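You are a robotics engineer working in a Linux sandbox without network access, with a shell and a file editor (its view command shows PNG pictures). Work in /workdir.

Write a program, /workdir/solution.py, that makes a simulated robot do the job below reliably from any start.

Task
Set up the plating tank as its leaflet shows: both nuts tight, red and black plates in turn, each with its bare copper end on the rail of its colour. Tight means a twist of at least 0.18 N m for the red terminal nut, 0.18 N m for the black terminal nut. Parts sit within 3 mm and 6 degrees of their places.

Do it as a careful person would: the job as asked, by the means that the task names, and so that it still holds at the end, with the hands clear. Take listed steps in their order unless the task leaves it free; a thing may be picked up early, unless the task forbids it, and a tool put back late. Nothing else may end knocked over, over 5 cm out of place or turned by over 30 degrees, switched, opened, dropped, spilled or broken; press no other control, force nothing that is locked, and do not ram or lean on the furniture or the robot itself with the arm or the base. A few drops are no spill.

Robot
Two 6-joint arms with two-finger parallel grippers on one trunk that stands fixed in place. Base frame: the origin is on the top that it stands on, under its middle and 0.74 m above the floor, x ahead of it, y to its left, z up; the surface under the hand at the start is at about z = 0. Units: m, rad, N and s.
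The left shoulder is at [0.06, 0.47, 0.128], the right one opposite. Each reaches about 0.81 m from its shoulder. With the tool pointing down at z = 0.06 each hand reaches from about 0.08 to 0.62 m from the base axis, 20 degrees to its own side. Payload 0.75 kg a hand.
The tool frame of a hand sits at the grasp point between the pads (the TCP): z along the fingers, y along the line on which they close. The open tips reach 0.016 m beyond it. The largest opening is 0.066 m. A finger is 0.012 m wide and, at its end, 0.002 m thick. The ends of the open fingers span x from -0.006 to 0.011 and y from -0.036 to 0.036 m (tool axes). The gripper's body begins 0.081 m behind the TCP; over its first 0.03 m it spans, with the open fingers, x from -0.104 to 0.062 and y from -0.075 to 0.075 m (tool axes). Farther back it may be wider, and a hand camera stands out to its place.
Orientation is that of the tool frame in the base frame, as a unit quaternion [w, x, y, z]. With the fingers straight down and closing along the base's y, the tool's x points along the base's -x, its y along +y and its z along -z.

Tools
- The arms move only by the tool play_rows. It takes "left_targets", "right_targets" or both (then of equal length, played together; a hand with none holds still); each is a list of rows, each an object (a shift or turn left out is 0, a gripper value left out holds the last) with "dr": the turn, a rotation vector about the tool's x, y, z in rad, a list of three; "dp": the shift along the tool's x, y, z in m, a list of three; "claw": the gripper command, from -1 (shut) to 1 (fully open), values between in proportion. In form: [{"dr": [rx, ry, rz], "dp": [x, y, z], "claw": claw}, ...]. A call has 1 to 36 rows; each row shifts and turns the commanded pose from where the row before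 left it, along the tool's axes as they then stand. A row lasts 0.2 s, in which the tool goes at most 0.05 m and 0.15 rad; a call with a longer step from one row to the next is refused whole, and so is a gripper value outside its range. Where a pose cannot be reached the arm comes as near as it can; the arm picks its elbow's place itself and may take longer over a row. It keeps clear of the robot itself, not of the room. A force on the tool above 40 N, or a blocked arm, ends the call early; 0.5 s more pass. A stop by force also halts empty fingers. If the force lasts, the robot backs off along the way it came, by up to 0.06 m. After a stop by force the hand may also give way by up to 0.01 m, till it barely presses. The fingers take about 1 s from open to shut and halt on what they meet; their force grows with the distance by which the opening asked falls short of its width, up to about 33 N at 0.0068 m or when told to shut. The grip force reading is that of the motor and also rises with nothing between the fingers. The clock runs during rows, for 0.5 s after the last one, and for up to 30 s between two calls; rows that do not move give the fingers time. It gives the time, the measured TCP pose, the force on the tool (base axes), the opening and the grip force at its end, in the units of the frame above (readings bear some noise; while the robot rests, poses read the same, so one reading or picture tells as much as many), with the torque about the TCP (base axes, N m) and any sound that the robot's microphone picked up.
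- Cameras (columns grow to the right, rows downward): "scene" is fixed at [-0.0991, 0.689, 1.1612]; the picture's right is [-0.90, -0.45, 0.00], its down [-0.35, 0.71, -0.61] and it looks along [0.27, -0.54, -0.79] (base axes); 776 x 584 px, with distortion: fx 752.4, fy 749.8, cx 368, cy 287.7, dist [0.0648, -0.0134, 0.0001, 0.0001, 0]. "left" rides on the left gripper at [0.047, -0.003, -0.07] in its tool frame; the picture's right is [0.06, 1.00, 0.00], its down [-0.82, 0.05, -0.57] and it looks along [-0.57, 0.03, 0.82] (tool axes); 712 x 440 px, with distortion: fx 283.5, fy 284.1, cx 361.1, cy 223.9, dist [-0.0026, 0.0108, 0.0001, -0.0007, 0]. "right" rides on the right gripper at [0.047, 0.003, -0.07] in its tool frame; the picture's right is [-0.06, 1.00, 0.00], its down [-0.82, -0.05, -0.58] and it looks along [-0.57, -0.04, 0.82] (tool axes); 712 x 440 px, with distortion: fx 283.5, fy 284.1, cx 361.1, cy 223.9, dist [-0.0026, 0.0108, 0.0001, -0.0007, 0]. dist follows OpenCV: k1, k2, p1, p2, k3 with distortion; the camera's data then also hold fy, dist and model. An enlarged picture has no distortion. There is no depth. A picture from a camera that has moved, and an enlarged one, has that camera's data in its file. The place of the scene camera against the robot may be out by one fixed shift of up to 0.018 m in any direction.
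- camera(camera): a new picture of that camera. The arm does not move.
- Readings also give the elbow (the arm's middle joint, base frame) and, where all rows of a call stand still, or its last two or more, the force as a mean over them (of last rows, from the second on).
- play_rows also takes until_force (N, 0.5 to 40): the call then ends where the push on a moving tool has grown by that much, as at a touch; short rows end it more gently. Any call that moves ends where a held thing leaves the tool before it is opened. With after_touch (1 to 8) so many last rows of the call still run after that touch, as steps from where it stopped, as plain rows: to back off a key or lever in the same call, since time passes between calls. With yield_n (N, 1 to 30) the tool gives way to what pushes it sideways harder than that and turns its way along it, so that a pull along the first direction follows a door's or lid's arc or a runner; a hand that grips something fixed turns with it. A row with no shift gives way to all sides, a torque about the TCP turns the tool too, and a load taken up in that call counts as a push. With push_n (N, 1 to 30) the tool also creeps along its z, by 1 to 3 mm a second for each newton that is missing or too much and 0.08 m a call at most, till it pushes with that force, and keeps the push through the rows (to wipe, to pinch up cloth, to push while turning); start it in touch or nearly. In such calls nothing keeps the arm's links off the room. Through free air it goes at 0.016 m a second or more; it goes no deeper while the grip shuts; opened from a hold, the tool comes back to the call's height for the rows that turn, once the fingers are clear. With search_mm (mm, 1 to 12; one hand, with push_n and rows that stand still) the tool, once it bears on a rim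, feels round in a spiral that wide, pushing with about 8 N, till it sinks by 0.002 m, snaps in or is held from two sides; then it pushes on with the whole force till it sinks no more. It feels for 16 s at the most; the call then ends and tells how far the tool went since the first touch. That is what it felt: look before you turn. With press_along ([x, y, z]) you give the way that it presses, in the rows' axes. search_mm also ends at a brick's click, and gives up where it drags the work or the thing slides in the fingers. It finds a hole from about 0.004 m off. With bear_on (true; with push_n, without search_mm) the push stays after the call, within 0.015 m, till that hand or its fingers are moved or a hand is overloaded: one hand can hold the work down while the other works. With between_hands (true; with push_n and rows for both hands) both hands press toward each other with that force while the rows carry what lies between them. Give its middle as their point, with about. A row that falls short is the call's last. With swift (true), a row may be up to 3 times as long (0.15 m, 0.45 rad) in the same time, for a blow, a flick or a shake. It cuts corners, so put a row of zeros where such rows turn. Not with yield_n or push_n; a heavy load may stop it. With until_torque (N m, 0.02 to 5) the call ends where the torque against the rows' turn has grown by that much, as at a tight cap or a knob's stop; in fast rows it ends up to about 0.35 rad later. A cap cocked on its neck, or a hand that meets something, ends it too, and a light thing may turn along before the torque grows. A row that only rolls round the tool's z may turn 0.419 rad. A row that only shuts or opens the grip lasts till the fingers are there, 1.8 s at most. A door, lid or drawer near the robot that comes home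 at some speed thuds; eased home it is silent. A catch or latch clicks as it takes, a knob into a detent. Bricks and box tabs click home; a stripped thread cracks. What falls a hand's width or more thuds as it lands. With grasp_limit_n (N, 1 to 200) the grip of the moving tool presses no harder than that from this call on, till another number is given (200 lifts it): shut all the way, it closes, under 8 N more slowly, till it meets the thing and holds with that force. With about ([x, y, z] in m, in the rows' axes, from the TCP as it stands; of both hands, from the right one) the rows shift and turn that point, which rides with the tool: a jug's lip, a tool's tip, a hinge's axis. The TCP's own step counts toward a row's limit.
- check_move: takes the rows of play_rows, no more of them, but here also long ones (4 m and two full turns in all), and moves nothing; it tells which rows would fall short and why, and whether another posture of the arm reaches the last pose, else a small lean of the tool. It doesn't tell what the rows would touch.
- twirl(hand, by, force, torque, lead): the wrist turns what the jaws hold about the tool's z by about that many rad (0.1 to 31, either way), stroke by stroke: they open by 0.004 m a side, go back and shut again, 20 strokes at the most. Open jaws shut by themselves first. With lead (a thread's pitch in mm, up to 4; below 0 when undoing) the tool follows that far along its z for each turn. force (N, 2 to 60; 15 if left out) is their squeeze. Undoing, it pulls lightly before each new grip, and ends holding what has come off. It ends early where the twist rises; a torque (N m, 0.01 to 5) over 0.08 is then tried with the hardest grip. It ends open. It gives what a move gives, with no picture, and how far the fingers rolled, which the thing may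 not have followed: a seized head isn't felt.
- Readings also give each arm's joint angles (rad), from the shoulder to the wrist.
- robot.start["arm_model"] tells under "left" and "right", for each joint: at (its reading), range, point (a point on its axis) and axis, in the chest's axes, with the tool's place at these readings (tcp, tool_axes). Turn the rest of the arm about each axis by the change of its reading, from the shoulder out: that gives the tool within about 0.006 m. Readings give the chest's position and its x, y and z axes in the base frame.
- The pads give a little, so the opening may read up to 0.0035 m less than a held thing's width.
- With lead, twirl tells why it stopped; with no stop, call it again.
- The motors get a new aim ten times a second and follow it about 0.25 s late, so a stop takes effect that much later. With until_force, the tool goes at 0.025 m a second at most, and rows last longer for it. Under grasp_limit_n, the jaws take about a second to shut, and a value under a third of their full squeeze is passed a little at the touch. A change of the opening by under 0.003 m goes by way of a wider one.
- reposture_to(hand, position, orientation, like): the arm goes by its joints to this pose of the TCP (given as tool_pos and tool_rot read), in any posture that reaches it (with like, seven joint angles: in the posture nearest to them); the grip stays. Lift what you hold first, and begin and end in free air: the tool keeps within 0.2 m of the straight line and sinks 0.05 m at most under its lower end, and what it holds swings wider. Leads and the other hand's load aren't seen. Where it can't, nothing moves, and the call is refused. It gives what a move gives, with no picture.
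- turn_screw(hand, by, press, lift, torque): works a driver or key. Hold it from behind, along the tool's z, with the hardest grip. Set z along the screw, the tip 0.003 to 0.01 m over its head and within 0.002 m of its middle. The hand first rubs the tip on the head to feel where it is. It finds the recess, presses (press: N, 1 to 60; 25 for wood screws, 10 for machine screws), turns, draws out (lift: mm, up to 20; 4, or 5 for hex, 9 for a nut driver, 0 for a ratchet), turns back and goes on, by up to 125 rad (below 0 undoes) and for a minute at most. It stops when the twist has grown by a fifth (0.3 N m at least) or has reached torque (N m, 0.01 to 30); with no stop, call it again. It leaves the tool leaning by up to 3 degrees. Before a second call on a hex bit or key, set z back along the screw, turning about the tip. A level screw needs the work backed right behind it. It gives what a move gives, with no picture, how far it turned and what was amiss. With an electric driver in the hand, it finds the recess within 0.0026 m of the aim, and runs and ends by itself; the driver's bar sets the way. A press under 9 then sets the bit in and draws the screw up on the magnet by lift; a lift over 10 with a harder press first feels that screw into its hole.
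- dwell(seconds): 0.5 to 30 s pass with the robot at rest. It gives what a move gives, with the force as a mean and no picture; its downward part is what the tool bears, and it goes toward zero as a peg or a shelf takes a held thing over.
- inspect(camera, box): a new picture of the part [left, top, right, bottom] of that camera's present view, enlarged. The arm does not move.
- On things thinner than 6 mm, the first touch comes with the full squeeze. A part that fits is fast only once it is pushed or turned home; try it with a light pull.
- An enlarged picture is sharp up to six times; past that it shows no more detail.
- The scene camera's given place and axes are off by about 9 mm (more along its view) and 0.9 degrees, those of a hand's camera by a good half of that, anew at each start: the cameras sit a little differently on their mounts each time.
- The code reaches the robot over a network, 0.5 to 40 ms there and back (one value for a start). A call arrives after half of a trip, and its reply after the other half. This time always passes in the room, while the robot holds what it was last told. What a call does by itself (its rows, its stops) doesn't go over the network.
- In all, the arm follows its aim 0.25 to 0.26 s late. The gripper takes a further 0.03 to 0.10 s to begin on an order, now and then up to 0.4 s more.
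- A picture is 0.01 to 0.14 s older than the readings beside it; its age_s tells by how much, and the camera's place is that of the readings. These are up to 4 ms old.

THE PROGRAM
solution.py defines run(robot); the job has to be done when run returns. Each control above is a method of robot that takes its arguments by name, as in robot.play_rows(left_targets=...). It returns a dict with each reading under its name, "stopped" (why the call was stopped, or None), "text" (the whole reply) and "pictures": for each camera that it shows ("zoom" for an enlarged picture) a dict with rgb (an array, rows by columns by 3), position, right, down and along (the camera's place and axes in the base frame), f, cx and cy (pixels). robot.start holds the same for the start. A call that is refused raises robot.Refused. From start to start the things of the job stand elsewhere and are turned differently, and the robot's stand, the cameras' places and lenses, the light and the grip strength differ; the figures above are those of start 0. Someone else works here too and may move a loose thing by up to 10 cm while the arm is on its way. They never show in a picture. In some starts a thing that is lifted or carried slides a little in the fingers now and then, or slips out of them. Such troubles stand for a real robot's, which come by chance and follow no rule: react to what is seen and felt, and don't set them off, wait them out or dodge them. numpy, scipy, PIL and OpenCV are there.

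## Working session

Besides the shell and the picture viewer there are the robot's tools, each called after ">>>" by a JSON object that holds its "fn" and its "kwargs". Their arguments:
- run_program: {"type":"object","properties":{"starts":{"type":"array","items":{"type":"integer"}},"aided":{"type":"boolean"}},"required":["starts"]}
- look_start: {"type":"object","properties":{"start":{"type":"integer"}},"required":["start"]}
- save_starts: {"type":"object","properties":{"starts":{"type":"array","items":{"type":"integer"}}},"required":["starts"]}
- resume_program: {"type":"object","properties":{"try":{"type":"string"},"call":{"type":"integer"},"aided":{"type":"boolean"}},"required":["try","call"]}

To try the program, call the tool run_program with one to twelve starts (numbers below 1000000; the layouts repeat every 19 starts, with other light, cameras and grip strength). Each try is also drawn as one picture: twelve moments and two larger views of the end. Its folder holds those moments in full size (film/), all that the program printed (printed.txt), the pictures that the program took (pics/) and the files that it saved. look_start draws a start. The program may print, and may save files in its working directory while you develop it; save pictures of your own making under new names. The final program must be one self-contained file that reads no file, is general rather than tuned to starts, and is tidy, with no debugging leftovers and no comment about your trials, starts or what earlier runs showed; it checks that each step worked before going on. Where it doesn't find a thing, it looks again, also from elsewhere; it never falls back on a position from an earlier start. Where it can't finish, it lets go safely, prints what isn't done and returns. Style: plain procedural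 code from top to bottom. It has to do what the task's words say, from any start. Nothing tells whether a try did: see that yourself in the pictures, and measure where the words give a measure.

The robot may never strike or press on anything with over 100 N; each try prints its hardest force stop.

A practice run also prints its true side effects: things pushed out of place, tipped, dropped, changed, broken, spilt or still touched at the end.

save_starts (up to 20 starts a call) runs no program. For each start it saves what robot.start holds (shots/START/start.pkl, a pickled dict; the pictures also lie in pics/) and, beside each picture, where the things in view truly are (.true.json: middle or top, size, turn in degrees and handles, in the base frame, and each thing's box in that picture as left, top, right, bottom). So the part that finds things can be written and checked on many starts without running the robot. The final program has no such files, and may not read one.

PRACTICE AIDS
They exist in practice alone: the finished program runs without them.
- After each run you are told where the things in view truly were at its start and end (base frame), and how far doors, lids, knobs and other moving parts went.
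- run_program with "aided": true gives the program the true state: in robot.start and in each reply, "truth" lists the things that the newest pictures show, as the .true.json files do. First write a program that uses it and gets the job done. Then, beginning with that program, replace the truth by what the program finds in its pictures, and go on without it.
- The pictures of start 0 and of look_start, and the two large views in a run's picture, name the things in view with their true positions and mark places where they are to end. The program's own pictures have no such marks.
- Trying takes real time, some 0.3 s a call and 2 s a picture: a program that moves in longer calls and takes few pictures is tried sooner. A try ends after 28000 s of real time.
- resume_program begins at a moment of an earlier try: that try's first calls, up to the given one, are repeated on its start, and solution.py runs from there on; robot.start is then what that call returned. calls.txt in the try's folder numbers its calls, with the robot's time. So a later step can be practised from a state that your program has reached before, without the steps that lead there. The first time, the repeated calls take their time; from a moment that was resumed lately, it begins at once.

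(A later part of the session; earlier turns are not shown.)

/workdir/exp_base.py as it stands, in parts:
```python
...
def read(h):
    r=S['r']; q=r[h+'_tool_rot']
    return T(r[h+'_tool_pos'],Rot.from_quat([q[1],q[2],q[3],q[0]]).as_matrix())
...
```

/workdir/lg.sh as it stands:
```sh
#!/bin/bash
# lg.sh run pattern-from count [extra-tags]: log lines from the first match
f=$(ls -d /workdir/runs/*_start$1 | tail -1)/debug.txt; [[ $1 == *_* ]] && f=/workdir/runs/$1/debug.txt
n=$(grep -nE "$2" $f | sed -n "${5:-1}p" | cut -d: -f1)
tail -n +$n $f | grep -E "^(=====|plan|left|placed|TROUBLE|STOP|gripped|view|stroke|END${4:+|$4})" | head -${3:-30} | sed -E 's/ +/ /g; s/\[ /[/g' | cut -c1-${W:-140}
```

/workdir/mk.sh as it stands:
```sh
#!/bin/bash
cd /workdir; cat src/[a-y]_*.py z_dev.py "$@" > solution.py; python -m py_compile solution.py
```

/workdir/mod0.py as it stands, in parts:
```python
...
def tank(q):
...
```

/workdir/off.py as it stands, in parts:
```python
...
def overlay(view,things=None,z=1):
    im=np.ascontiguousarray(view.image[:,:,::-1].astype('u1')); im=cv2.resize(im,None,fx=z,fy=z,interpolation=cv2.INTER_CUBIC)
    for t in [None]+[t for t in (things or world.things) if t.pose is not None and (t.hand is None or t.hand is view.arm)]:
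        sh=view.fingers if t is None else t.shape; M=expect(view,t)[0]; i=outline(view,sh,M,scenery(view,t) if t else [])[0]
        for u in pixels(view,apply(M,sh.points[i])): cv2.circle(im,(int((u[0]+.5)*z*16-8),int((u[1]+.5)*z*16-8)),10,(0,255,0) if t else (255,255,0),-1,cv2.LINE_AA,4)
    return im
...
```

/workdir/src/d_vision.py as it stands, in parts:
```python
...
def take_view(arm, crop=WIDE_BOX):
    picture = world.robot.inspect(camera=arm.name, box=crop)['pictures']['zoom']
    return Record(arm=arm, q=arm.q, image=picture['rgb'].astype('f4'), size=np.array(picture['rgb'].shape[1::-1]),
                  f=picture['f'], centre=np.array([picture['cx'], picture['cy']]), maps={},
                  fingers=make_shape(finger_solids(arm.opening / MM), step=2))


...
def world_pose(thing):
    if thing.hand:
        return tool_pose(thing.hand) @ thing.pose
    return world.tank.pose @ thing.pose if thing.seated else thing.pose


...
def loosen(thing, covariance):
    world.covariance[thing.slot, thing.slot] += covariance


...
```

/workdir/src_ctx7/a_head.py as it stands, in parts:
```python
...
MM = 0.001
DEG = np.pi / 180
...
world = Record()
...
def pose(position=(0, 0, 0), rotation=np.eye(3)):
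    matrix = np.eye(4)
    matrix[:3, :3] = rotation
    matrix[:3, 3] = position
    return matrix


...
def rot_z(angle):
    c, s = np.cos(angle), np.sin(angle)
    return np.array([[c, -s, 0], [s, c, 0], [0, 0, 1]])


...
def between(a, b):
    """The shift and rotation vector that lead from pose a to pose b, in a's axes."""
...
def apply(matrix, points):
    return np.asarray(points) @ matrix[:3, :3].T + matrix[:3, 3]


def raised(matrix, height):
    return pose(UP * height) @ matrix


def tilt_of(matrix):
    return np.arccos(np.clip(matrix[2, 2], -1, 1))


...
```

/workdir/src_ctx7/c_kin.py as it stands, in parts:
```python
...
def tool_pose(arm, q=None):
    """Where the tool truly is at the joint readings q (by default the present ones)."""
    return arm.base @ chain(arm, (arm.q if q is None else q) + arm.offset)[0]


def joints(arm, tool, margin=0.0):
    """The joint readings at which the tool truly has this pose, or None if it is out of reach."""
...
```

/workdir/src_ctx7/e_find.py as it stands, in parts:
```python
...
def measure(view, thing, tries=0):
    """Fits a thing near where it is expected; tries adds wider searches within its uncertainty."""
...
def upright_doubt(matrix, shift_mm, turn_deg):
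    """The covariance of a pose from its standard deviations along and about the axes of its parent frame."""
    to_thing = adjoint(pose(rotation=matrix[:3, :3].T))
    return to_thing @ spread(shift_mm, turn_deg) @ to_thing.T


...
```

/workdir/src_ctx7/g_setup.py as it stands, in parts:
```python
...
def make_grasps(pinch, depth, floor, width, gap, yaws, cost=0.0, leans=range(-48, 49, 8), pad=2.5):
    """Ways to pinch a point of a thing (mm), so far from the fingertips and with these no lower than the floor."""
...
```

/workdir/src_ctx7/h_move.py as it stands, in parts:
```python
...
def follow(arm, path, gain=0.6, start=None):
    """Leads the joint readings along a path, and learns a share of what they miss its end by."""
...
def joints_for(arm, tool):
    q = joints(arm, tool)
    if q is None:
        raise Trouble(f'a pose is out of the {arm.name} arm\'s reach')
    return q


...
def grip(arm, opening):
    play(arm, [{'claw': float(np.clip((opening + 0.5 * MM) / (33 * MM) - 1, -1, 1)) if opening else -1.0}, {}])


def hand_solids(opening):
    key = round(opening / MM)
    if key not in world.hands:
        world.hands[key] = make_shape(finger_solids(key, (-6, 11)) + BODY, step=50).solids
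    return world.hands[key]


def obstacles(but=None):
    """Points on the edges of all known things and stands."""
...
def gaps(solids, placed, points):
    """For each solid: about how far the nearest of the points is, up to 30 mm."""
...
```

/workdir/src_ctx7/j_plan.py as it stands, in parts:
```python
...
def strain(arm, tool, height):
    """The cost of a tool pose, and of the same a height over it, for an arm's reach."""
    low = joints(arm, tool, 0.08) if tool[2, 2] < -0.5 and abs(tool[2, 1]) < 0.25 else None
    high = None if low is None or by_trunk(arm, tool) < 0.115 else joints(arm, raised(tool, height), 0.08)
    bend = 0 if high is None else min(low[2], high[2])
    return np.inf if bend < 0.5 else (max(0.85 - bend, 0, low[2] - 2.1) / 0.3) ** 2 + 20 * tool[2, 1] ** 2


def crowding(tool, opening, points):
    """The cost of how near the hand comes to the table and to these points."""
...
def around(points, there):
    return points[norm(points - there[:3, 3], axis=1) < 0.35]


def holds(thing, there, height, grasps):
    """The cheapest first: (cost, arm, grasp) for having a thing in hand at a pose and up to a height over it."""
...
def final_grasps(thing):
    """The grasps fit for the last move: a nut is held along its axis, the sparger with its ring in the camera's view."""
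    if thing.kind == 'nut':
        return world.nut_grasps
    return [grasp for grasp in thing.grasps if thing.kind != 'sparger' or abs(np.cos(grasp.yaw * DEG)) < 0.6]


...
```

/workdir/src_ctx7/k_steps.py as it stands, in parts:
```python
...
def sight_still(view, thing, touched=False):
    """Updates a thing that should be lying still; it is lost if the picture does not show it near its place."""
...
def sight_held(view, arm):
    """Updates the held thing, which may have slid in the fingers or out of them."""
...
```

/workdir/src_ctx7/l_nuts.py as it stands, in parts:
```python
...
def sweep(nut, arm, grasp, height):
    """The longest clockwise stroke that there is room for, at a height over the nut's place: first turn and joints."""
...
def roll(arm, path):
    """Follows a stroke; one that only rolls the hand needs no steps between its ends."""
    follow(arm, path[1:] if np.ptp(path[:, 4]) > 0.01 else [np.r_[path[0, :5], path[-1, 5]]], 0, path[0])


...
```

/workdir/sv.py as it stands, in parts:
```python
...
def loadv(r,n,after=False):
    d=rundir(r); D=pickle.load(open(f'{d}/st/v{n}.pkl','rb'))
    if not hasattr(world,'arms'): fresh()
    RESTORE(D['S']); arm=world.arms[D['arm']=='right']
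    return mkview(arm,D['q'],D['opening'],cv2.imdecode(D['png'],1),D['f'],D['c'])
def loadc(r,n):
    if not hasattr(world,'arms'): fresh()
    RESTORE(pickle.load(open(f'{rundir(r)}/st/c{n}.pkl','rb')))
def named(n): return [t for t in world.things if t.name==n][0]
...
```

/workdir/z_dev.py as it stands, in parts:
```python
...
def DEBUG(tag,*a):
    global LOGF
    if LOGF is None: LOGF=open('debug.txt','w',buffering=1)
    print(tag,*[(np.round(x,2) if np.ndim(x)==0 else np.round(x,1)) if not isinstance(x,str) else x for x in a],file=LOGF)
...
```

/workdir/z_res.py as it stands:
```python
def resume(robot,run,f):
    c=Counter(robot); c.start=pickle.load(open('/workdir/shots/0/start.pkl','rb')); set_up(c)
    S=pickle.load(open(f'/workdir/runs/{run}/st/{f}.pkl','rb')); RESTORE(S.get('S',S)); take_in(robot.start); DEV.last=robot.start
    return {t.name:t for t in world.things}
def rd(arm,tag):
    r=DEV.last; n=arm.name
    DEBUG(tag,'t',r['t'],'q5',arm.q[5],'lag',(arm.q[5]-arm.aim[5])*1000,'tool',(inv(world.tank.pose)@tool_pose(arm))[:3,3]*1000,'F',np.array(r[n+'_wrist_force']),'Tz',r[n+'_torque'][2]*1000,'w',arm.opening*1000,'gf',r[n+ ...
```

```bash
cd /workdir; python - <<'E'
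import glob,re
for f in sorted(glob.glob('runs/02[24]_start*/debug.txt')):
    L=open(f).read().split('\n')
    for i,l in enumerate(L):
        if re.match('left (red|black) nut',l) and 'on stud' in L[i+1]:
            low=[re.sub(r'\s+',' ',x[6:]) for x in L[i-7:i] if x.startswith('lower')]
            j=next(k for k in range(i,len(L)) if L[k].startswith('view')); t=[x for x in L[i:j] if x.startswith('turn')]
            s=[x for x in L[j:j+5] if x.startswith('sight tank')]
            s=re.sub(r'\s+',' ',s[0])[13:].split(']')[0] if s else ''
            print(f[14:17],l[5:6],low[1].split(' ',1)[1],low[-1].split(' ',1)[1],re.sub(r'\s+',' ',l).split('nut ')[1].split(' ')[0],'| end',re.sub(r'\s+',' ',t[-1].split('[')[1]) if t else '', s.split(' ')[0], s.split('[')[-1])
E
```

```text
114 b [-0.5 0. 4.4] [-0.6 0.1 4.4] 0.39 | end 104.1 -51.8 36.3] 0.72  0. -0.6 0.1 1.1 0.1 -2. 
114 r [-0.2 -0.3 4.2] [-0.2 -0.3 4.1] 0.09 | end 104. 50.3 37.7] 0.72 -0.1 0.1 -0.2 1.2 0.5 -1. 
115 r [-0.3 0.4 4.8] [-0.4 0.4 4.7] 0.7 | end 104.8 50.8 37. ] 0.76  0.1 0.1 1. 1.5 -2.8 4.2
115 b [ 0.4 -0.2 3.5] [ 0.5 -0.4 3.4] -0.56 | end 103.8 -50.5 35.6] 0.7 -0.1 -0.1 -0. 0.8 0.2 -0.9
117 b [-0.6 -0.4 3.8] [-0.6 -0.3 3.8] -0.24 | end 102.7 -53. 33.7] 0.8 -0.2 -0.8 0. -2.4 -0.2 -7.3
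117 r [-0.4 0.3 3.1] [-0.4 0.2 2.9] -1.1 | end 103.4 50.6 34.6] 0.81 -0.2 0.4 -0.2 0.7 1.7 1. 
118 r [-0.1 0. 2.7] [-0.1 0. 2.6] -1.39 | end 104.5 51. 35. ] 0.97  0. 0.4 -0.1 -1.1 1.7 3. 
118 b [-0. 0.1 4.4] [-0. -0. 4.4] 0.43 | end 104.5 -50.2 37.3] 0.87  0. 0. 0.1 1.4 -1.8 1.3
119 b [0. 0.5 3.4] [0. 0.5 3.4] -0.55 | end 103.5 -49.4 37. ] 0.72  0.1 0.1 0. -0.9 1.3 0.8
119 r [0.1 0.2 5.2] [0. 0.2 5.2] 1.17 | end 104.1 50. 38.2] 0.78 -0. 0.3 0.3 5.1 -0.8 -1.6
120 r [ 1.9 -1.4 2.4] [ 1.2 -0.3 2.3] -1.68 | end 99.6 49.4 33.7] 0.54 -0.5 0.1 0.1 -1.2 1.8 0.6
120 b [-0.4 -0.3 3.8] [-0.4 -0.3 3.7] -0.25 | end 104.4 -49.2 36.7] 0.31 -0.1 -0.9 -0. -4.6 3.1 6.8
121 b [-0.4 -0.2 3.8] [-0.4 -0.2 3.7] -0.29 | end 105.1 -50.7 35.8] 0.63  0.2 -0.1 -0.2 -0.5 0.4 -0. 
121 r [0.1 0. 4. ] [ 0.2 -0. 3.9] -0.06 | end 105.7 48.4 35.8] 0.61  0.2 -0.6 -0.1 2.1 -1.8 -5.1
122 r [-0.3 0.2 2.6] [-0.2 0.2 2.6] -1.36 | end 104.5 49.5 33.2] 0.88  0.1 0. 0.3 2.9 -1.1 -3.2
123 b [-0.3 0.3 4.1] [-0.4 0.4 4. ] -0.04 | end 104.4 -50.5 36.7] 0.92  0.2 -0.1 0.2 0.1 0.1 0.8
123 r [-0.1 -0.2 3.4] [-0.1 -0.3 3.3] -0.68 | end 103.6 49.9 35.7] 0.91 -0.2 0. -0.3 -0.7 0.1 -0.6
124 b [0. 0.2 4.5] [0. 0.1 4.5] 0.47 | end 103.6 -50.8 36.9] 0.82 -0.2 -0.2 0.3 -0.7 -0.6 -1.2
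124 r [0. 0.1 4.6] [0.1 0.3 4.3] 0.28 | end 103.6 49.7 36.5] 0.84  0. -0.1 -0. -1.9 -0.3 0.3
125 b [-0.4 -0.2 4.4] [-0.4 -0.2 4.4] 0.37 | end 105.4 -51. 35.7] 0.74  0.4 -0.6 0.2 0.9 -0.5 0.1
125 r [-0.7 -0.5 4.1] [-0.7 -0.5 4.1] 0.13 | end 106.6 48. 36.1] 0.73  0.6 -0.5 -0. -1.8 -1.3 -6.8
126 b [-0.2 0.4 4.1] [-0.3 0.4 3.9] 0.44 | end 104.3 -50.5 36.7] 0.75 -0. -0. 0.1 -0.6 0.3 0.1
126 r [-0.3 -0.5 3.8] [-0.3 -0.5 3.8] 0.25 | end 104.5 49.7 39.9] 0.68 -0.1 0.2 0.3 -1.2 -2.5 -0.3
127 b [-0.4 0.5 3.4] [-0.4 0.5 3.4] -0.09 | end 104. -50.3 37.2] 0.76 -0. -0.2 0.2 -0.3 0.5 -0.9
127 r [-0.8 -0.9 2.3] [-0.7 -1. 2.3] -1.18 | end 104.3 51.1 36.1] 0.93 -0. 0.4 0.1 -7.9 -0.1 0.2
128 r [0.4 0. 4.5] [0.4 0.1 4.6] 1.09 | end 104.4 52.3 35.6] 0.81  0.7 1.1 -0.1 0.4 0.4 4.7
129 r [-0.1 -0.6 2.6] [-0.1 -0.6 2.6] -0.9 | end 104.4 53. 33.8] 0.67 0.6 1.1 0.2 0.6 0.8 5.4
129 b [0.3 0.5 3.4] [0.2 0.6 3.4] -0.11 | end 103.8 -53. 35.3] 0.73 -0. -0.6 -0.1 -0.1 -0.6 -8.1
130 b [-0.5 0.3 3.1] [-0.5 0.2 3.1] -0.35 | end 104.2 -49.8 35.7] 0.62  0.1 -0.1 -0.3 -0.5 -0. -2. 
130 r [-0.3 -0.6 3. ] [-0.4 -0.6 2.9] -0.56 | end 104.1 52.2 34.7] 0.67  0.4 0.7 0.1 -0. 0.1 3.6
133 b [-0. 0.6 2.7] [-0. 0.5 2.5] -0.95 | end 103.8 -51.1 35.8] 0.9  0.2 -0.1 0.1 3.7 1.4 -3.3
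133 r [-0.3 0.2 3.3] [-0.2 0.2 3.3] -0.22 | end 104.1 50.1 36.5] 0.82  0.2 0.2 0.1 0.8 0.6 -0.3
135 b [-0.1 -0.2 3.1] [ 0. -0.2 3. ] -0.51 | end 102.1 -54.4 38.5] 0.74  0.2 -0.2 -0.4 0.9 1.2 -0.1
138 r [-0.4 -0.4 5.8] [-0.4 -0.4 5.6] 2.13 | end 104.8 50.2 37.5] 0.47  0.8 -0.4 -0.4 -1.9 -1.2 1.5
138 b [-0.5 -1.3 2.8] [-0.3 -1.7 2.6] -0.86 | end 103.9 -47.4 34.5] 0.2  0.5 -0.4 -0.1 0.2 0.1 1.1
143 b [ 0.2 -0. 3.5] [ 0.1 -0.1 3.4] -0.13 | end 103.9 -49.4 35.5] 0.91 0.1 0.1 0.1 0.2 0.1 0.2
143 r [-0.5 -0.4 3.1] [-0.5 -0.5 2.9] -0.56 | end 104.3 50.2 33.7] 0.83  0.1 -0. -0.3 -0.1 -0.2 0.2
```

```bash
cd /workdir; sed -n '690,715p' runs/024_start138/calls.txt | cut -c1-150; ls runs/024_start138/st | grep '^c'; cat > z_e13.py <<'E'
def run(robot):
    T=resume(robot,'024_start138','c699'); nut=T['black nut']; arm=world.arms[0]; grasp=arm.grasp
    def look(tag):
        v=take_view(arm); rd(arm,tag)
        sight_still(v,world.tank); DEBUG(tag,(inv(world.tank.pose)@tool_pose(arm)@inv(grasp.tool))[:3,3]*1000)
        p=robot.start_scene if False else None
    look('start')
    turn,path=sweep(nut,arm,grasp,0); path=path+arm.q-path[0]
    for at in range(0,len(path)-1,10):
        roll(arm,path[at:at+11]); look('at%d'%at)
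    grip(arm,grasp.opening); look('open')
E
./mk.sh z_res.py z_e13.py
```

```text
690 1081.7 s play_rows
691 1081.7 s inspect
692 1083.1 s play_rows
693 1083.1 s inspect
694 1083.9 s play_rows
695 1084.7 s play_rows
696 1085.4 s play_rows
697 1086.1 s play_rows
698 1086.9 s play_rows
699 1087.6 s play_rows
700 1089.8 s play_rows
701 1091.0 s play_rows
702 1092.1 s play_rows
703 1093.3 s play_rows
704 1094.4 s play_rows
705 1095.5 s play_rows
706 1096.7 s play_rows
707 1097.8 s play_rows
708 1098.7 s play_rows
709 1099.9 s play_rows
710 1100.6 s play_rows
711 1108.3 s play_rows
712 1110.1 s play_rows
713 1110.1 s inspect
714 1111.6 s play_rows
715 1113.4 s play_rows
c103.pkl
c139.pkl
c187.pkl
c220.pkl
c38.pkl
c452.pkl
c465.pkl
c547.pkl
c563.pkl
c667.pkl
c699.pkl
c745.pkl
c761.pkl
```

>>> {"fn": "resume_program", "kwargs": {"try": "024_start138", "call": 699}}

```text
start 138: the program crashed; ended at 1086 s after 1 calls; force stops 0; side effects: pt nut black is still touched; picture: runs/025_start138/film.png
truly, at the start (base frame, m): plating tank middle [0.19, 0.135, 0.054], turned 168.0 degrees; air sparger middle [0.315, 0.421, 0.069], turned 6.0 degrees; red bus rail middle [0.274, 0.581, 0.012], turned -142.0 degrees; black bus rail middle [0.343, 0.494, 0.023], turned 6.0 degrees; anode plate middle [0.337, -0.017, 0.062], turned -101.0 degrees; cathode plate middle [0.311, -0.142, 0.062], turned -101.0 degrees; anode plate middle [0.33, -0.048, 0.062], turned -101.0 degrees; cathode plate middle [0.305, -0.174, 0.062], turned -101.0 degrees; anode plate middle [0.324, -0.08, 0.062], turned -101.0 degrees; cathode plate middle [0.299, -0.205, 0.062], turned -101.0 degrees; anode plate middle [0.318, -0.111, 0.062], turned -101.0 degrees;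 immersion heater middle [0.398, 0.357, 0.053], turned -84.0 degrees; stem thermometer middle [0.343, 0.351, 0.053], turned -84.0 degrees; reference probe middle [0.293, 0.346, 0.053], turned -84.0 degrees; red terminal nut middle [0.407, 0.104, 0.009], turned 164.0 degrees; black terminal nut middle [0.409, 0.192, 0.009], turned 142.0 degrees
truly, at the end (base frame, m): plating tank middle [0.187, 0.134, 0.054], turned 169.0 degrees; air sparger middle [0.188, 0.131, 0.077], turned 169.0 degrees; red bus rail middle [0.178, 0.084, 0.103], turned 169.0 degrees; black bus rail middle [0.197, 0.182, 0.103], turned -11.0 degrees; anode plate middle [0.337, -0.017, 0.062], turned -101.0 degrees; cathode plate middle [0.311, -0.142, 0.062], turned -101.0 degrees; anode plate middle [0.33, -0.048, 0.062], turned -101.0 degrees; cathode plate middle [0.305, -0.174, 0.062], turned -101.0 degrees; anode plate middle [0.324, -0.08, 0.062], turned -101.0 degrees; cathode plate middle [0.299, -0.205, 0.062], turned -101.0 degrees; anode plate middle [0.318, -0.111, 0.062], turned -101.0 degrees; immersion heater middle [0.398, 0.357, 0.053], turned -84.0 degrees; stem thermometer middle [0.343, 0.351, 0.053], turned -84.0 degrees; reference probe middle [0.293, 0.346, 0.053], turned -84.0 degrees; red terminal nut middle [0.075, 0.105, 0.109], turned -81.0 degrees; black terminal nut middle [0.096, 0.206, 0.116], turned -98.0 degrees
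Traceback (most recent call last):
  File "solution.py", line 1789, in run
    look('start')
    ~~~~^^^^^^^^^
  File "solution.py", line 1786, in look
    v=take_view(arm); rd(arm,tag)
                      ~~^^^^^^^^^
  File "solution.py", line 1782, in rd
    DEBUG(tag,'t',r['t'],'q5',arm.q[5],'lag',(arm.q[5]-arm.aim[5])*1000,'tool',(inv(world.tank.pose)@tool_pose(arm))[:3,3]*1000,'F',np.array(r[n+'_wrist_force']),'Tz',r[n+'_torque'][2]*1000,'w',arm.opening*1000,'gf',r[n+'_finger_force'],str(r.get('stopped')),*[l for l in r['text'].split('\n') if 'sound' in l or 'hear' in l])
                  ~^^^^^
KeyError: 't'
```

```bash
cd /workdir; export OMP_NUM_THREADS=1 OPENBLAS_NUM_THREADS=1; cat > /tmp/t.py <<'E'
import sys; sys.path.insert(0,'/workdir')
from sv import *
for n in (35,40,65,100,109,110,111):
    v=loadv('runs/024_start138',n); t=world.tank; a=v.arm; print(n,'offset',(a.offset*1000).round(),'eye',(a.eye[:3,3]*1000).round(1),(Rotation.from_matrix(a.eye[:3,:3]).as_rotvec()*1000).round(),'base',(between(np.eye(4),a.base)*1000).round(),'tank',(t.pose[:3,3]*1000).round(1),(t.pose[2,:2]*1000).round(1))
    if n>100:
        loosen(t,upright_doubt(t.pose,np.array([5,5,5]),np.array([2,2,2]))); f=measure(v,t,tries=20); print(n,'%.2f %.2f %.1f'%(f.quality,f.support,f.surprise),(f.delta*1000).round(1))
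        nut=named('black nut'); g=measure(v,nut); print('nut in tank',(inv(f.placed)@g.placed)[:3,3]*1000)
v=loadv('runs/024_start138',110); a=overlay(v,[world.tank,named('black nut')],z=3)[150:900,500:1500]
v=loadv('runs/024_start138',111); b=overlay(v,[world.tank,named('black nut')],z=3)[150:900,500:1500]
cv2.imwrite('v/a.png',np.hstack([a,b]))
E
python /tmp/t.py
```

```text
35 offset [ 14.  -2.  -6. -36.  10. -21.] eye [ 45.1  -7.2 -65.2] [-488. -464. 1461.] base [-1. -1. -2.  2.  2. -0.] tank [187.9 134.5  95.6] [-1.3 -1.2]
40 offset [ 14.  -2.  -7. -36.   9. -21.] eye [ 45.1  -7.3 -65.2] [-488. -464. 1461.] base [-1. -1. -2.  2.  2. -0.] tank [188.1 134.4  95.6] [-1.3 -1.2]
65 offset [ 11. -12.  -8. -32.   8. -23.] eye [ 45.1  -7.5 -65.1] [-489. -463. 1461.] base [-1. -1. -4.  5.  4. -0.] tank [185.4 130.9  95.5] [  0.  -40.6]
100 offset [  1.  -2.  -6.  -3.  12. -38.] eye [ 46.9   4.7 -71.3] [-468. -501. 1576.] base [-0.  1.  1. -0.  1.  0.] tank [185.1 133.9  95.1] [  7.6 -36.8]
109 offset [ 12. -12.  -4. -38.   8. -21.] eye [ 44.9  -7.4 -65. ] [-488. -463. 1461.] base [-1. -0. -5.  9.  6. -0.] tank [186.5 136.1  95. ] [ 0.1 -3.8]
109 0.82 0.82 0.3 [  0.4   0.6   0.5 -16.9   0.4   0.6]
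nut in tank [103.3837 -50.3336  53.8913]
110 offset [ 12. -12.  -2. -38.   7. -21.] eye [ 44.9  -7.4 -65. ] [-488. -463. 1461.] base [-1. -0. -5.  9.  6. -0.] tank [186.3 136.1  95.2] [ 0.4 -4.4]
110 0.86 0.71 0.4 [  0.3   0.1  -0.8 -21.9  -2.4   2.1]
nut in tank [105.0323 -50.6936  36.8024]
111 offset [ 12. -13.  -1. -39.   6. -21.] eye [ 44.9  -7.4 -65. ] [-488. -463. 1461.] base [-1. -0. -5.  9.  6. -0.] tank [186.2 136.1  95.2] [ 0.6 -4.7]
111 0.82 0.71 0.1 [ 0.3  0.3  0.9  2.1  6.9 -3.3]
nut in tank [103.6104 -50.04    18.8802]
```

View /workdir/v/a.png

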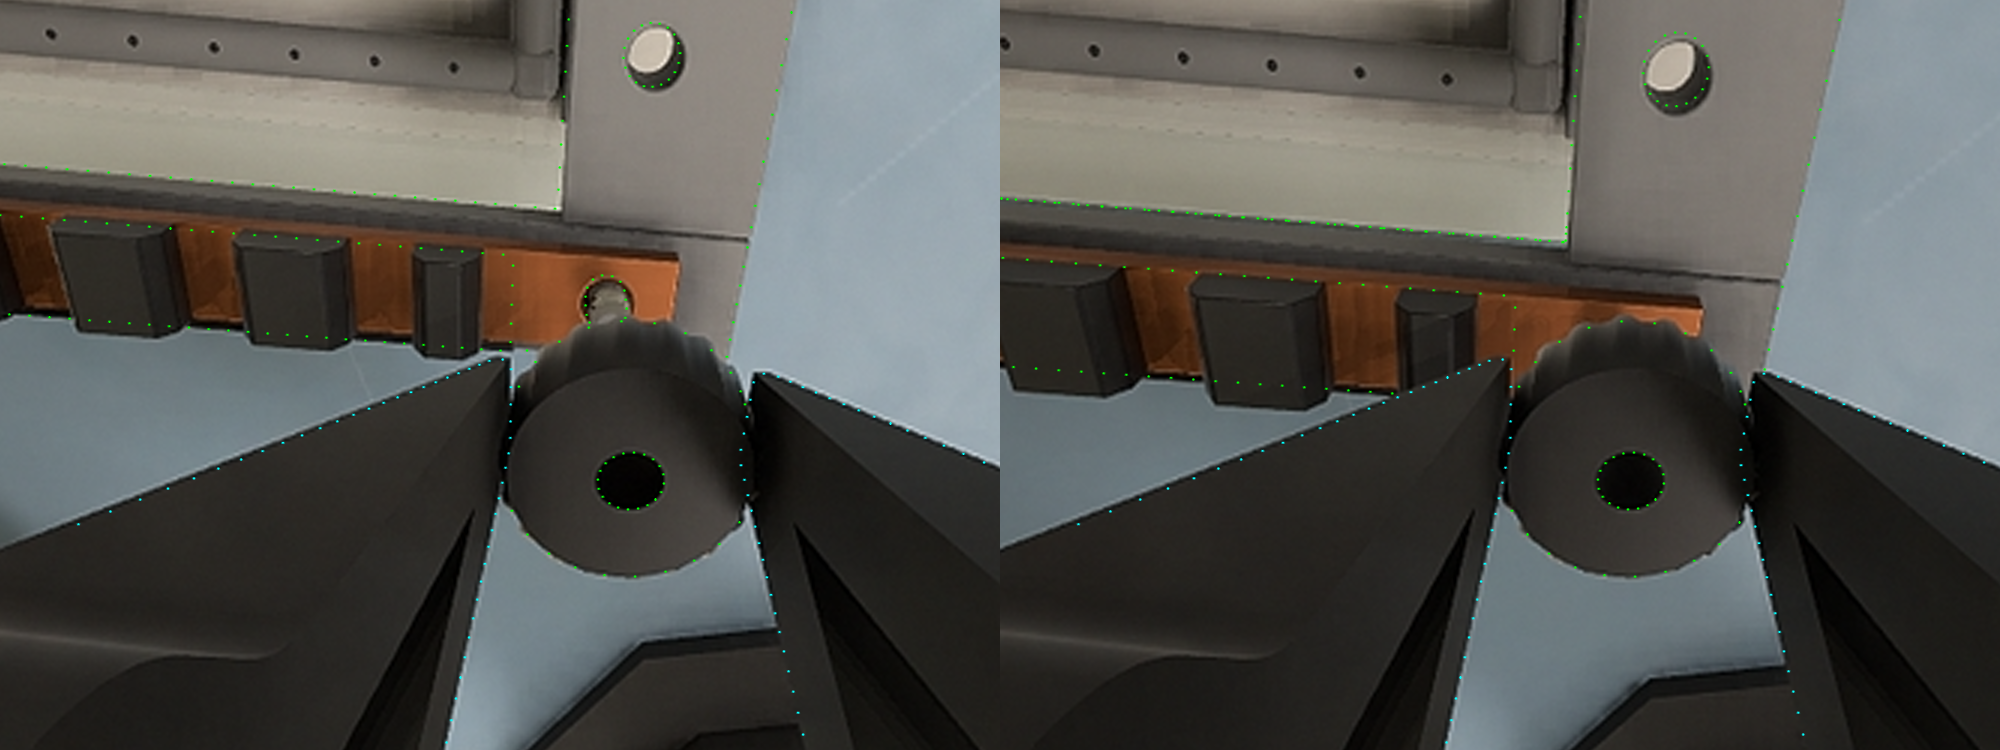

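```bash
cd /workdir; cat > z_e13.py <<'E'
def run(robot):
    T=resume(robot,'024_start138','v111'); nut=T['black nut']; arm=world.arms[0]; grasp=arm.grasp
    def look(tag):
        v=take_view(arm); tr={x['name']:x for x in DEV.last['truth']}
        DEBUG(tag,'truth',str({n:(x.get('centre'),x.get('turn_deg',x.get('turn'))) for n,x in tr.items() if n in('plating tank','black terminal nut','black bus rail')}))
        sight_still(v,world.tank); sight_held(v,arm); DEBUG(tag,'EST',(inv(world.tank.pose)@world_pose(nut))[:3,3]*1000,world_pose(nut)[:3,3]*1000,world.tank.pose[:3,3]*1000,np.arctan2(world.tank.pose[1,0],world.tank.pose[0,0])/DEG)
    look('start'); print(str(DEV.last['truth'][0])[:600])
    tool=world.tank.pose@pose(nut.place[:3,3])@pose(rotation=(inv(world.tank.pose)@world_pose(nut))[:3,:3])@inv(nut.pose)
    for h in (4.2,0.3,-3.5,-3.5):
        follow(arm,[joints_for(arm,raised(tool,h*MM))],gain=0.5); rd(arm,'h'); look('h%s'%h)
E
./mk.sh z_res.py z_e13.py
```

```text
(no output)
```

>>> {"fn": "resume_program", "kwargs": {"try": "024_start138", "call": 692, "aided": true}}

```text
start 138: the program ran to its end; ended at 1085 s after 9 calls; force stops 0; side effects: pt nut black is still touched; picture: runs/026_start138/film.png
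truly, at the start (base frame, m): plating tank middle [0.19, 0.135, 0.054], turned 168.0 degrees; air sparger middle [0.315, 0.421, 0.069], turned 6.0 degrees; red bus rail middle [0.274, 0.581, 0.012], turned -142.0 degrees; black bus rail middle [0.343, 0.494, 0.023], turned 6.0 degrees; anode plate middle [0.337, -0.017, 0.062], turned -101.0 degrees; cathode plate middle [0.311, -0.142, 0.062], turned -101.0 degrees; anode plate middle [0.33, -0.048, 0.062], turned -101.0 degrees; cathode plate middle [0.305, -0.174, 0.062], turned -101.0 degrees; anode plate middle [0.324, -0.08, 0.062], turned -101.0 degrees; cathode plate middle [0.299, -0.205, 0.062], turned -101.0 degrees; anode plate middle [0.318, -0.111, 0.062], turned -101.0 degrees; immersion heater middle [0.398, 0.357, 0.053], turned -84.0 degrees; stem thermometer middle [0.343, 0.351, 0.053], turned -84.0 degrees; reference probe middle [0.293, 0.346, 0.053], turned -84.0 degrees; red terminal nut middle [0.407, 0.104, 0.009], turned 164.0 degrees; black terminal nut middle [0.409, 0.192, 0.009], turned 142.0 degrees
truly, at the end (base frame, m): plating tank middle [0.187, 0.134, 0.054], turned 169.0 degrees; air sparger middle [0.188, 0.131, 0.077], turned 169.0 degrees; red bus rail middle [0.178, 0.084, 0.103], turned 169.0 degrees; black bus rail middle [0.197, 0.182, 0.103], turned -11.0 degrees; anode plate middle [0.337, -0.017, 0.062], turned -101.0 degrees; cathode plate middle [0.311, -0.142, 0.062], turned -101.0 degrees; anode plate middle [0.33, -0.048, 0.062], turned -101.0 degrees; cathode plate middle [0.305, -0.174, 0.062], turned -101.0 degrees; anode plate middle [0.324, -0.08, 0.062], turned -101.0 degrees; cathode plate middle [0.299, -0.205, 0.062], turned -101.0 degrees;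 anode plate middle [0.318, -0.111, 0.062], turned -101.0 degrees; immersion heater middle [0.398, 0.357, 0.053], turned -84.0 degrees; stem thermometer middle [0.343, 0.351, 0.053], turned -84.0 degrees; reference probe middle [0.293, 0.346, 0.053], turned -84.0 degrees; red terminal nut middle [0.075, 0.105, 0.109], turned -81.0 degrees; black terminal nut middle [0.094, 0.2, 0.116], turned -97.0 degrees
{'name': 'plating tank', 'centre': [0.187, 0.134, 0.054], 'size': [0.26, 0.124, 0.108], 'yaw': 169.0, 'tilt': 0, 'foot_top_z': [0.0, 0.108]}
```

```bash
cd /workdir; cat runs/026_start138/printed.txt | cut -c1-600; grep -E '^(start|h)' runs/026_start138/debug.txt | sed -E 's/ +/ /g' | cut -c1-260
```

```text
{'name': 'plating tank', 'centre': [0.187, 0.134, 0.054], 'size': [0.26, 0.124, 0.108], 'yaw': 169.0, 'tilt': 0, 'foot_top_z': [0.0, 0.108]}
start truth {'plating tank': ([0.187, 0.134, 0.054], None), 'black bus rail': ([0.197, 0.182, 0.103], None), 'black terminal nut': ([0.096, 0.208, 0.124], None)}
start EST [104. -56.8 18.3] [ 95.2 208.5 114.3] [186.2 132.6 95.7] 168.77
h t 1082.2 q5 2.84 lag -5.41 tool [104.4 -49.7 37.6] F [-0.2 7.2 -2.8] Tz -140.0 w 24.9 gf 26.0 None
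h4.2 truth {'plating tank': ([0.187, 0.134, 0.054], None), 'black bus rail': ([0.197, 0.182, 0.103], None), 'black terminal nut': ([0.094, 0.201, 0.12], None)}
h4.2 EST [104.4 -50. 14.3] [ 93.5 201.9 110.1] [186.2 132.6 95.6] 168.79
h t 1083.0 q5 2.84 lag 4.13 tool [105.2 -49.4 34.2] F [-0.1 -4.8 4.1] Tz 60.0 w 24.9 gf 26.4 None
h0.3 truth {'plating tank': ([0.187, 0.134, 0.054], None), 'black bus rail': ([0.197, 0.182, 0.103], None), 'black terminal nut': ([0.093, 0.201, 0.117], None)}
h0.3 EST [105.1 -49.5 10.9] [ 92.6 201.6 106.7] [186.1 132.7 95.6] 168.79
h t 1083.9 q5 2.84 lag 7.44 tool [105. -49.2 34.2] F [-1.7 2.6 10.4] Tz -20.0 w 24.9 gf 26.5 None
h-3.5 truth {'plating tank': ([0.187, 0.134, 0.054], None), 'black bus rail': ([0.197, 0.182, 0.103], None), 'black terminal nut': ([0.094, 0.201, 0.117], None)}
h-3.5 EST [104.9 -49.3 10.8] [ 92.7 201.4 106.6] [186. 132.6 95.6] 168.74
h t 1084.8 q5 2.84 lag 8.39 tool [104.5 -48.7 33.8] F [-3.7 1.2 14.7] Tz 60.0 w 24.9 gf 26.0 None
h-3.5 truth {'plating tank': ([0.187, 0.134, 0.054], None), 'black bus rail': ([0.197, 0.182, 0.103], None), 'black terminal nut': ([0.094, 0.2, 0.116], None)}
h-3.5 EST [104.5 -48.8 10.5] [ 93.1 200.9 106.3] [186.1 132.7 95.6] 168.73
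```

```bash
cd /workdir; export OMP_NUM_THREADS=1 OPENBLAS_NUM_THREADS=1; grep -E '^(=====|plan|TROUBLE)' runs/024_start135/debug.txt | sed -n '7,20p' | cut -c1-100; grep -E '^(=====|plan|TROUBLE)' runs/024_start128/debug.txt | sed -n '7,24p' | cut -c1-100; python sv.py runs/024_start128 10 11 runs/024_start135 10 11 c2
```

```text
===== red nut call 196 t 318.1 cpu 45.73
plan red nut left 15 330 14.55 direct
TROUBLE there is no room to turn the red nut
===== black nut call 196 t 318.1 cpu 46.85
plan black nut left 8 240 14.8 [165.   0.   0.]
===== black nut call 236 t 380.9 cpu 50.45
plan black nut right 15 45 14.36 direct
TROUBLE the black nut is not where it was
===== red nut call 280 t 518.4 cpu 62.09
plan red nut left 15 330 14.5 direct
TROUBLE there is no room to turn the red nut
===== black nut call 310 t 614.3 cpu 69.65
plan black nut right 15 210 14.74 direct
===== black nut on stud call 350 t 676.5 cpu 72.31
===== red nut call 178 t 312.7 cpu 45.77
plan red nut left 8 0 1.8 [135.  90.   0.]
TROUBLE the red nut is not where it was
===== red nut call 218 t 452.2 cpu 63.37
plan red nut left -56 180 9.93 [165. 105.   0.]
TROUBLE the red nut has slid in the fingers
===== red nut call 239 t 499.6 cpu 77.39
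plan red nut left -56 180 1.24 [135. 105.   0.]
===== red nut call 257 t 524.8 cpu 82.65
plan red nut right 0 285 0.5 direct
===== red nut on stud call 289 t 573.3 cpu 84.35
===== black nut call 426 t 765.0 cpu 90.9
TROUBLE no arm can bring the black nut to its place
===== black nut call 426 t 765.0 cpu 94.42
TROUBLE no arm can bring the black nut to its place
===== black nut call 460 t 883.9 cpu 105.18
TROUBLE no arm can bring the black nut to its place
===== black nut call 491 t 997.2 cpu 117.23
```

View /workdir/v/a.png

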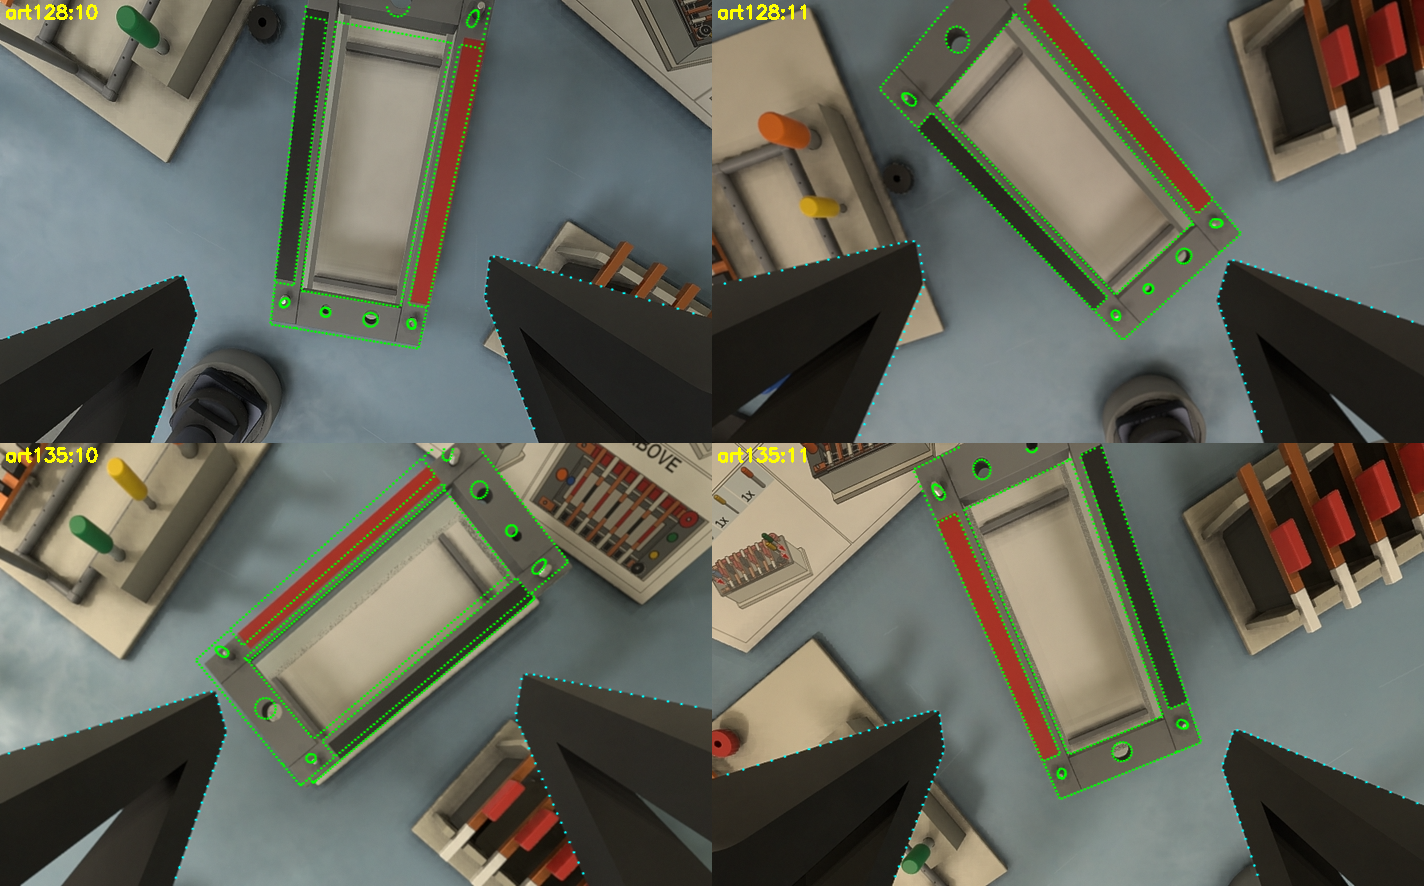

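```bash
cd /workdir; export OMP_NUM_THREADS=1 OPENBLAS_NUM_THREADS=1; cat > /tmp/t.py <<'E'
import sys; sys.path.insert(0,'/workdir')
from t29 import *
loadc('runs/024_start128',426); t=named('black nut'); P=obstacles(t); there=t.pose; print(there[:3,3]*1000,tilt_of(there)/DEG, world.tank.pose[:3,3]*1000)
R=[]
for a in world.arms:
  for g in t.grasps:
    tool=there@g.tool; s=strain(a,tool,t.lift)
    if s<50: R.append((g.cost+s+crowding(tool,g.opening,around(P,there)),a.name,g.lean,g.yaw,round(s,1),(gaps(hand_solids(g.opening),tool,P)*1000).round()))
for r in sorted(R,key=lambda r:r[0])[:8]: print(r)
last=holds(t, world.tank.pose @ t.place, t.entry + 12 * MM, final_grasps(t)); print([(round(c,1),a.name,g.lean) for c,a,g in last])
for k,s,m in world.stands[3:]: print(k,apply(inv(there),apply(m,s.corners))[:,:]@there[:3,:3].T*1000)
loadc('runs/024_start135',196)
for n in ('red nut','black nut'):
  t=named(n); there=world.tank.pose@t.place; print(n,there[:3,3]*1000)
  for a in world.arms:
    for lean in (0,-8,8,-15,15,-22,22):
        g=make_grasps((0, 0, 14), 4, 9, 25.6, 4, [0], 14, leans=[lean])[0]; o=''
        for ang in np.arange(0,-360,-8):
            tool=there@pose(rotation=rot_z(ang*DEG))@g.tool; q=joints(a,tool,0.15); gp=gaps(hand_solids(g.opening)[4:],tool,around(obstacles(t),there)).min()
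            o+='.' if q is None else 'x' if gp<0.012 else str(int(q[2]*10))[-1]
        print(a.name[0],'%3d'%lean,o)
E
python /tmp/t.py
```

```text
[307.3804 157.1287   0.1353] 2.871093615690628 [263.4639   6.0835  96.1786]
(np.float64(61.02757083096371), 'left', 0, 90, np.float64(0.0), array([11.,  5.,  6.,  4.,  7., -2., -0., 19.]))
(np.float64(72.25019125039633), 'left', 0, 255, np.float64(0.0), array([-0., -1., 15.,  1.,  3., -1., 18., 19.]))
(np.float64(90.35817625378621), 'left', np.int64(-8), 90, np.float64(0.0), array([ 8.,  5.,  3.,  1., -1., -5.,  7., 25.]))
(np.float64(94.26421004115207), 'left', 0, 270, np.float64(0.0), array([ 6.,  2., 11.,  7.,  7., -6., 18., 19.]))
(np.float64(97.92995697103278), 'left', -15, 90, np.float64(0.0), array([ 5., -2., -0., -2., -0., -3., 14., 27.]))
(np.float64(99.54490506604046), 'left', np.int64(-16), 285, np.float64(0.0), array([15., 18., 10.,  6., -6., -6., 27., -2.]))
(np.float64(103.68390282437191), 'left', np.int64(-8), 255, np.float64(0.0), array([ 1.,  5., 16., -5., -5., -6., 19.,  7.]))
(np.float64(110.10057926768613), 'left', np.int64(8), 270, np.float64(0.0), array([-2., -3.,  3., -4., -2.,  3.,  9., 25.]))
[(np.float64(0.2), 'left', 0), (np.float64(0.4), 'right', 0), (np.float64(14.4), 'right', -15), (np.float64(14.4), 'left', 15), (np.float64(14.5), 'right', 15), (np.float64(14.7), 'left', -15)]
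plate [[ -84.9084 -325.7668   -0.1353]
 [ -84.9084 -325.7668   79.8647]
 [  18.2427 -312.5059   -0.1353]
 [  18.2427 -312.5059   79.8647]
 [ -54.6239 -561.3375   -0.1353]
 [ -54.6239 -561.3375   79.8647]
 [  48.5272 -548.0766   -0.1353]
 [  48.5272 -548.0766   79.8647]]
probe [[ 63.3406  60.0585  -0.1353]
 [ 63.3406  60.0585  44.8647]
 [ 63.6232  24.0596  -0.1353]
 [ 63.6232  24.0596  44.8647]
 [-89.6246  58.8574  -0.1353]
 [-89.6246  58.8574  44.8647]
 [-89.342   22.8585  -0.1353]
 [-89.342   22.8585  44.8647]]
red nut [472.1706  34.1064 106.7614]
l   0 .............................................
l  -8 .............................................
l   8 .............................................
l -15 .....................566777777665............
l  15 677....7765................................56
l -22 ...................5678999009998765..........
l  22 990...0998764.............................678
r   0 .............................................
r  -8 .............................................
r   8 .............................................
r -15 .............................................
r  15 .............................................
r -22 .............................................
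r  22 .............................................
black nut [448.2457 -62.9893 106.661 ]
l   0 .............................................
l  -8 .............................................
l   8 .............................................
l -15 .............................................
l  15 .............................................
l -22 .............................................
l  22 .............................................
r   0 5555554444444444444444444555555555555....5555
r  -8 ....55667778888888887776655..................
r   8 76654.....................45667788889....8887
r -15 ....56788990000000009988765..................
r  15 88764.....................46788990001...00099
r -22 ....57890011222222211009875..................
r  22 9876.......................6789011222...22110
```

```bash
cd /workdir; export OMP_NUM_THREADS=1 OPENBLAS_NUM_THREADS=1; cat runs/024_start132/printed.txt | cut -c1-100; W=130 ./lg.sh 132 '===== sparger' 44 'lower|follow|settle' | grep -v '^view'; cat /tmp/q.py; python /tmp/q.py 132:14
```

```text
Trouble: the sparger is not where it was.
Trouble: the fingers were held up over the sparger.
Trouble: the sparger is not where it was.
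Trouble: the sparger has slid in the fingers.
Trouble: the sparger is not where it was.
Trouble: the fingers did not close on the sparger.
Trouble: the fingers did not close on the sparger.
Not done: red plate 1, red plate 2, red plate 3, red plate 4, black plate 1, black plate 2, black pl
===== sparger call 37 t 111.5 cpu 27.23
plan sparger right -40 270 2.56 [525. -465. 0.]
follow left [-6.4 -7.1 4.8 3.4 1.9 -3. ] [-1. -1. 1. -1. 1. -1.] [-3.3 -2. 1.4 3.5 -1.2 -1.4]
follow right [7.6 6.1 -10.5 -6.8 10. 5.6] [1. 1. -1. 1. -1. -1.] [1.8 2.6 -7.3 -0.7 4.2 3.7]
TROUBLE the sparger is not where it was
follow right [-7.1 5.2 -2.6 2. -1.5 -3. ] [-1. -1. 1. -1. 1. 1.] [-2.7 -1.1 -1. 3.4 -1.8 0.3]
follow left [6.5 0.6 -1. -4. -4.1 4.2] [1. 1. -1. 1. -1. 1.] [0.6 2.2 -1.4 1.5 -2.3 0.4]
follow left [-5.7 -3.6 -2.6 -0. 6.7 -5. ] [-1. -1. 1. -1. 1. -1.] [-3.3 1.9 -0.8 3.9 0.1 -2.1]
follow left [1.2 2.1 4.1 -0.3 -4.7 2. ] [-1. -1. 1. 1. 1. -1.] [0.1 4. 0.7 3.9 -3.9 0.9]
follow left [-2.7 2. -1.6 4.1 1.3 3.9] [-1. 1. -1. -1. 1. -1.] [-0.6 2.8 -1.7 4.1 -1.1 -0.2]
follow left [2. 2.2 -2.8 -2. -1.1 -2. ] [-1. -1. 1. 1. -1. 1.] [0.9 1.5 -0.8 1.6 -1.9 -2.6]
follow right [-1.2 -8.3 13.2 1.1 -7.9 -9. ] [1. 1. -1. 1. -1. 1.] [1.6 -4.2 0.5 2.2 -0.9 2.1]
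follow right [1.4 2.5 0.3 3.9 -1.9 1.5] [-1. -1. 1. -1. -1. 1.] [2.3 0.8 -7.4 1.5 3.8 7.5]
follow right [-0.5 -7.9 0.7 -4.8 8.2 1.8] [-1. -1. 1. 1. 1. -1.] [1.4 -0.7 -7.6 -0.8 5. 6.6]
follow right [5.9 1.4 -5.8 -0.8 -1.3 9.1] [-1. 1. -1. -1. 1. -1.] [1.7 4.1 -8. 2.1 0.1 5.5]
follow right [3. -8.9 21.1 1.9 -12.3 3.9] [1. 1. -1. 1. -1. -1.] [-1.8 3.2 -4.6 2.6 0.9 0. ]
follow right [-8.9 4. -0.5 3.1 -2. -10. ] [-1. -1. 1. 1. -1. 1.] [-3.6 8.6 -17.2 1.4 8.2 -2.3]
follow left [1.2 -2.5 5.5 2.3 -0.5 -4. ] [1. 1. -1. 1. -1. 1.] [-0.3 0.2 0.9 2.8 -1.2 -1.4]
===== sparger call 73 t 263.2 cpu 38.18
plan sparger right 32 90 3.39 [90. -240. 0.]
follow left [-2. 2.6 -6.4 -0. 5.2 3. ] [-1. -1. 1. -1. 1. -1.] [-1. 1.7 -2.5 1.4 -0.9 1. ]
follow right [4.9 -60.4 125.5 2. -61.4 -13.5] [1. 1. -1. 1. -1. 1.] [1.7 6.1 -16.9 -0.5 9.4 3.7]
follow right [1.5 -23.1 52.7 -0.1 -24.3 -4.7] [-1. -1. 1. 1. -1. -1.] [0.9 15.8 -36.9 -0.8 19.2 5.9]
follow right [0.8 -11.6 24.6 0.4 -10.6 -2.7] [-1. 1. -1. 0. 1. 1.] [0.3 24.5 -56.9 -0.8 28.4 7.6]
settle 1 1.3
follow right [-0.2 12.7 -27.3 -5.4 20.1 10.4] [0. -1. 1. 1. -1. -1.] [-0.2 31.5 -71.6 -1. 34.8 9.2]
settle 0 1.07
follow right [-0.3 1.5 -2. 3.2 -1.1 3.6] [0. -1. 1. 1. -1. -1.] [-0. 23.9 -55.3 2.2 22.7 2.9]
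settle 1 0.72
follow right [0.3 4. -12.2 0.1 6.3 3.3] [0. -1. 1. -1. -1. -1.] [0.2 23. -54.1 0.3 23.4 0.8]
import sys; sys.path.insert(0,'/workdir')
from sv import *
for a in sys.argv[1:]:
    r,n=a.split(':'); D=pickle.load(open(f'{rundir(r)}/st/v{n}.pkl','rb')); A=D['S']['arms'][D['arm']=='right']; print(a,D['arm'],D['q'].round(2),'aim',A['aim'].round(2),'off',A['offset'].round(3))
132:14 left [ 0.78 -0.21  1.42  0.13  1.65  2.8 ] aim [ 0.78 -0.23  1.42  0.13  1.65  2.8 ] off [ 0.014 -0.003  0.    -0.022 -0.034  0.037]
```

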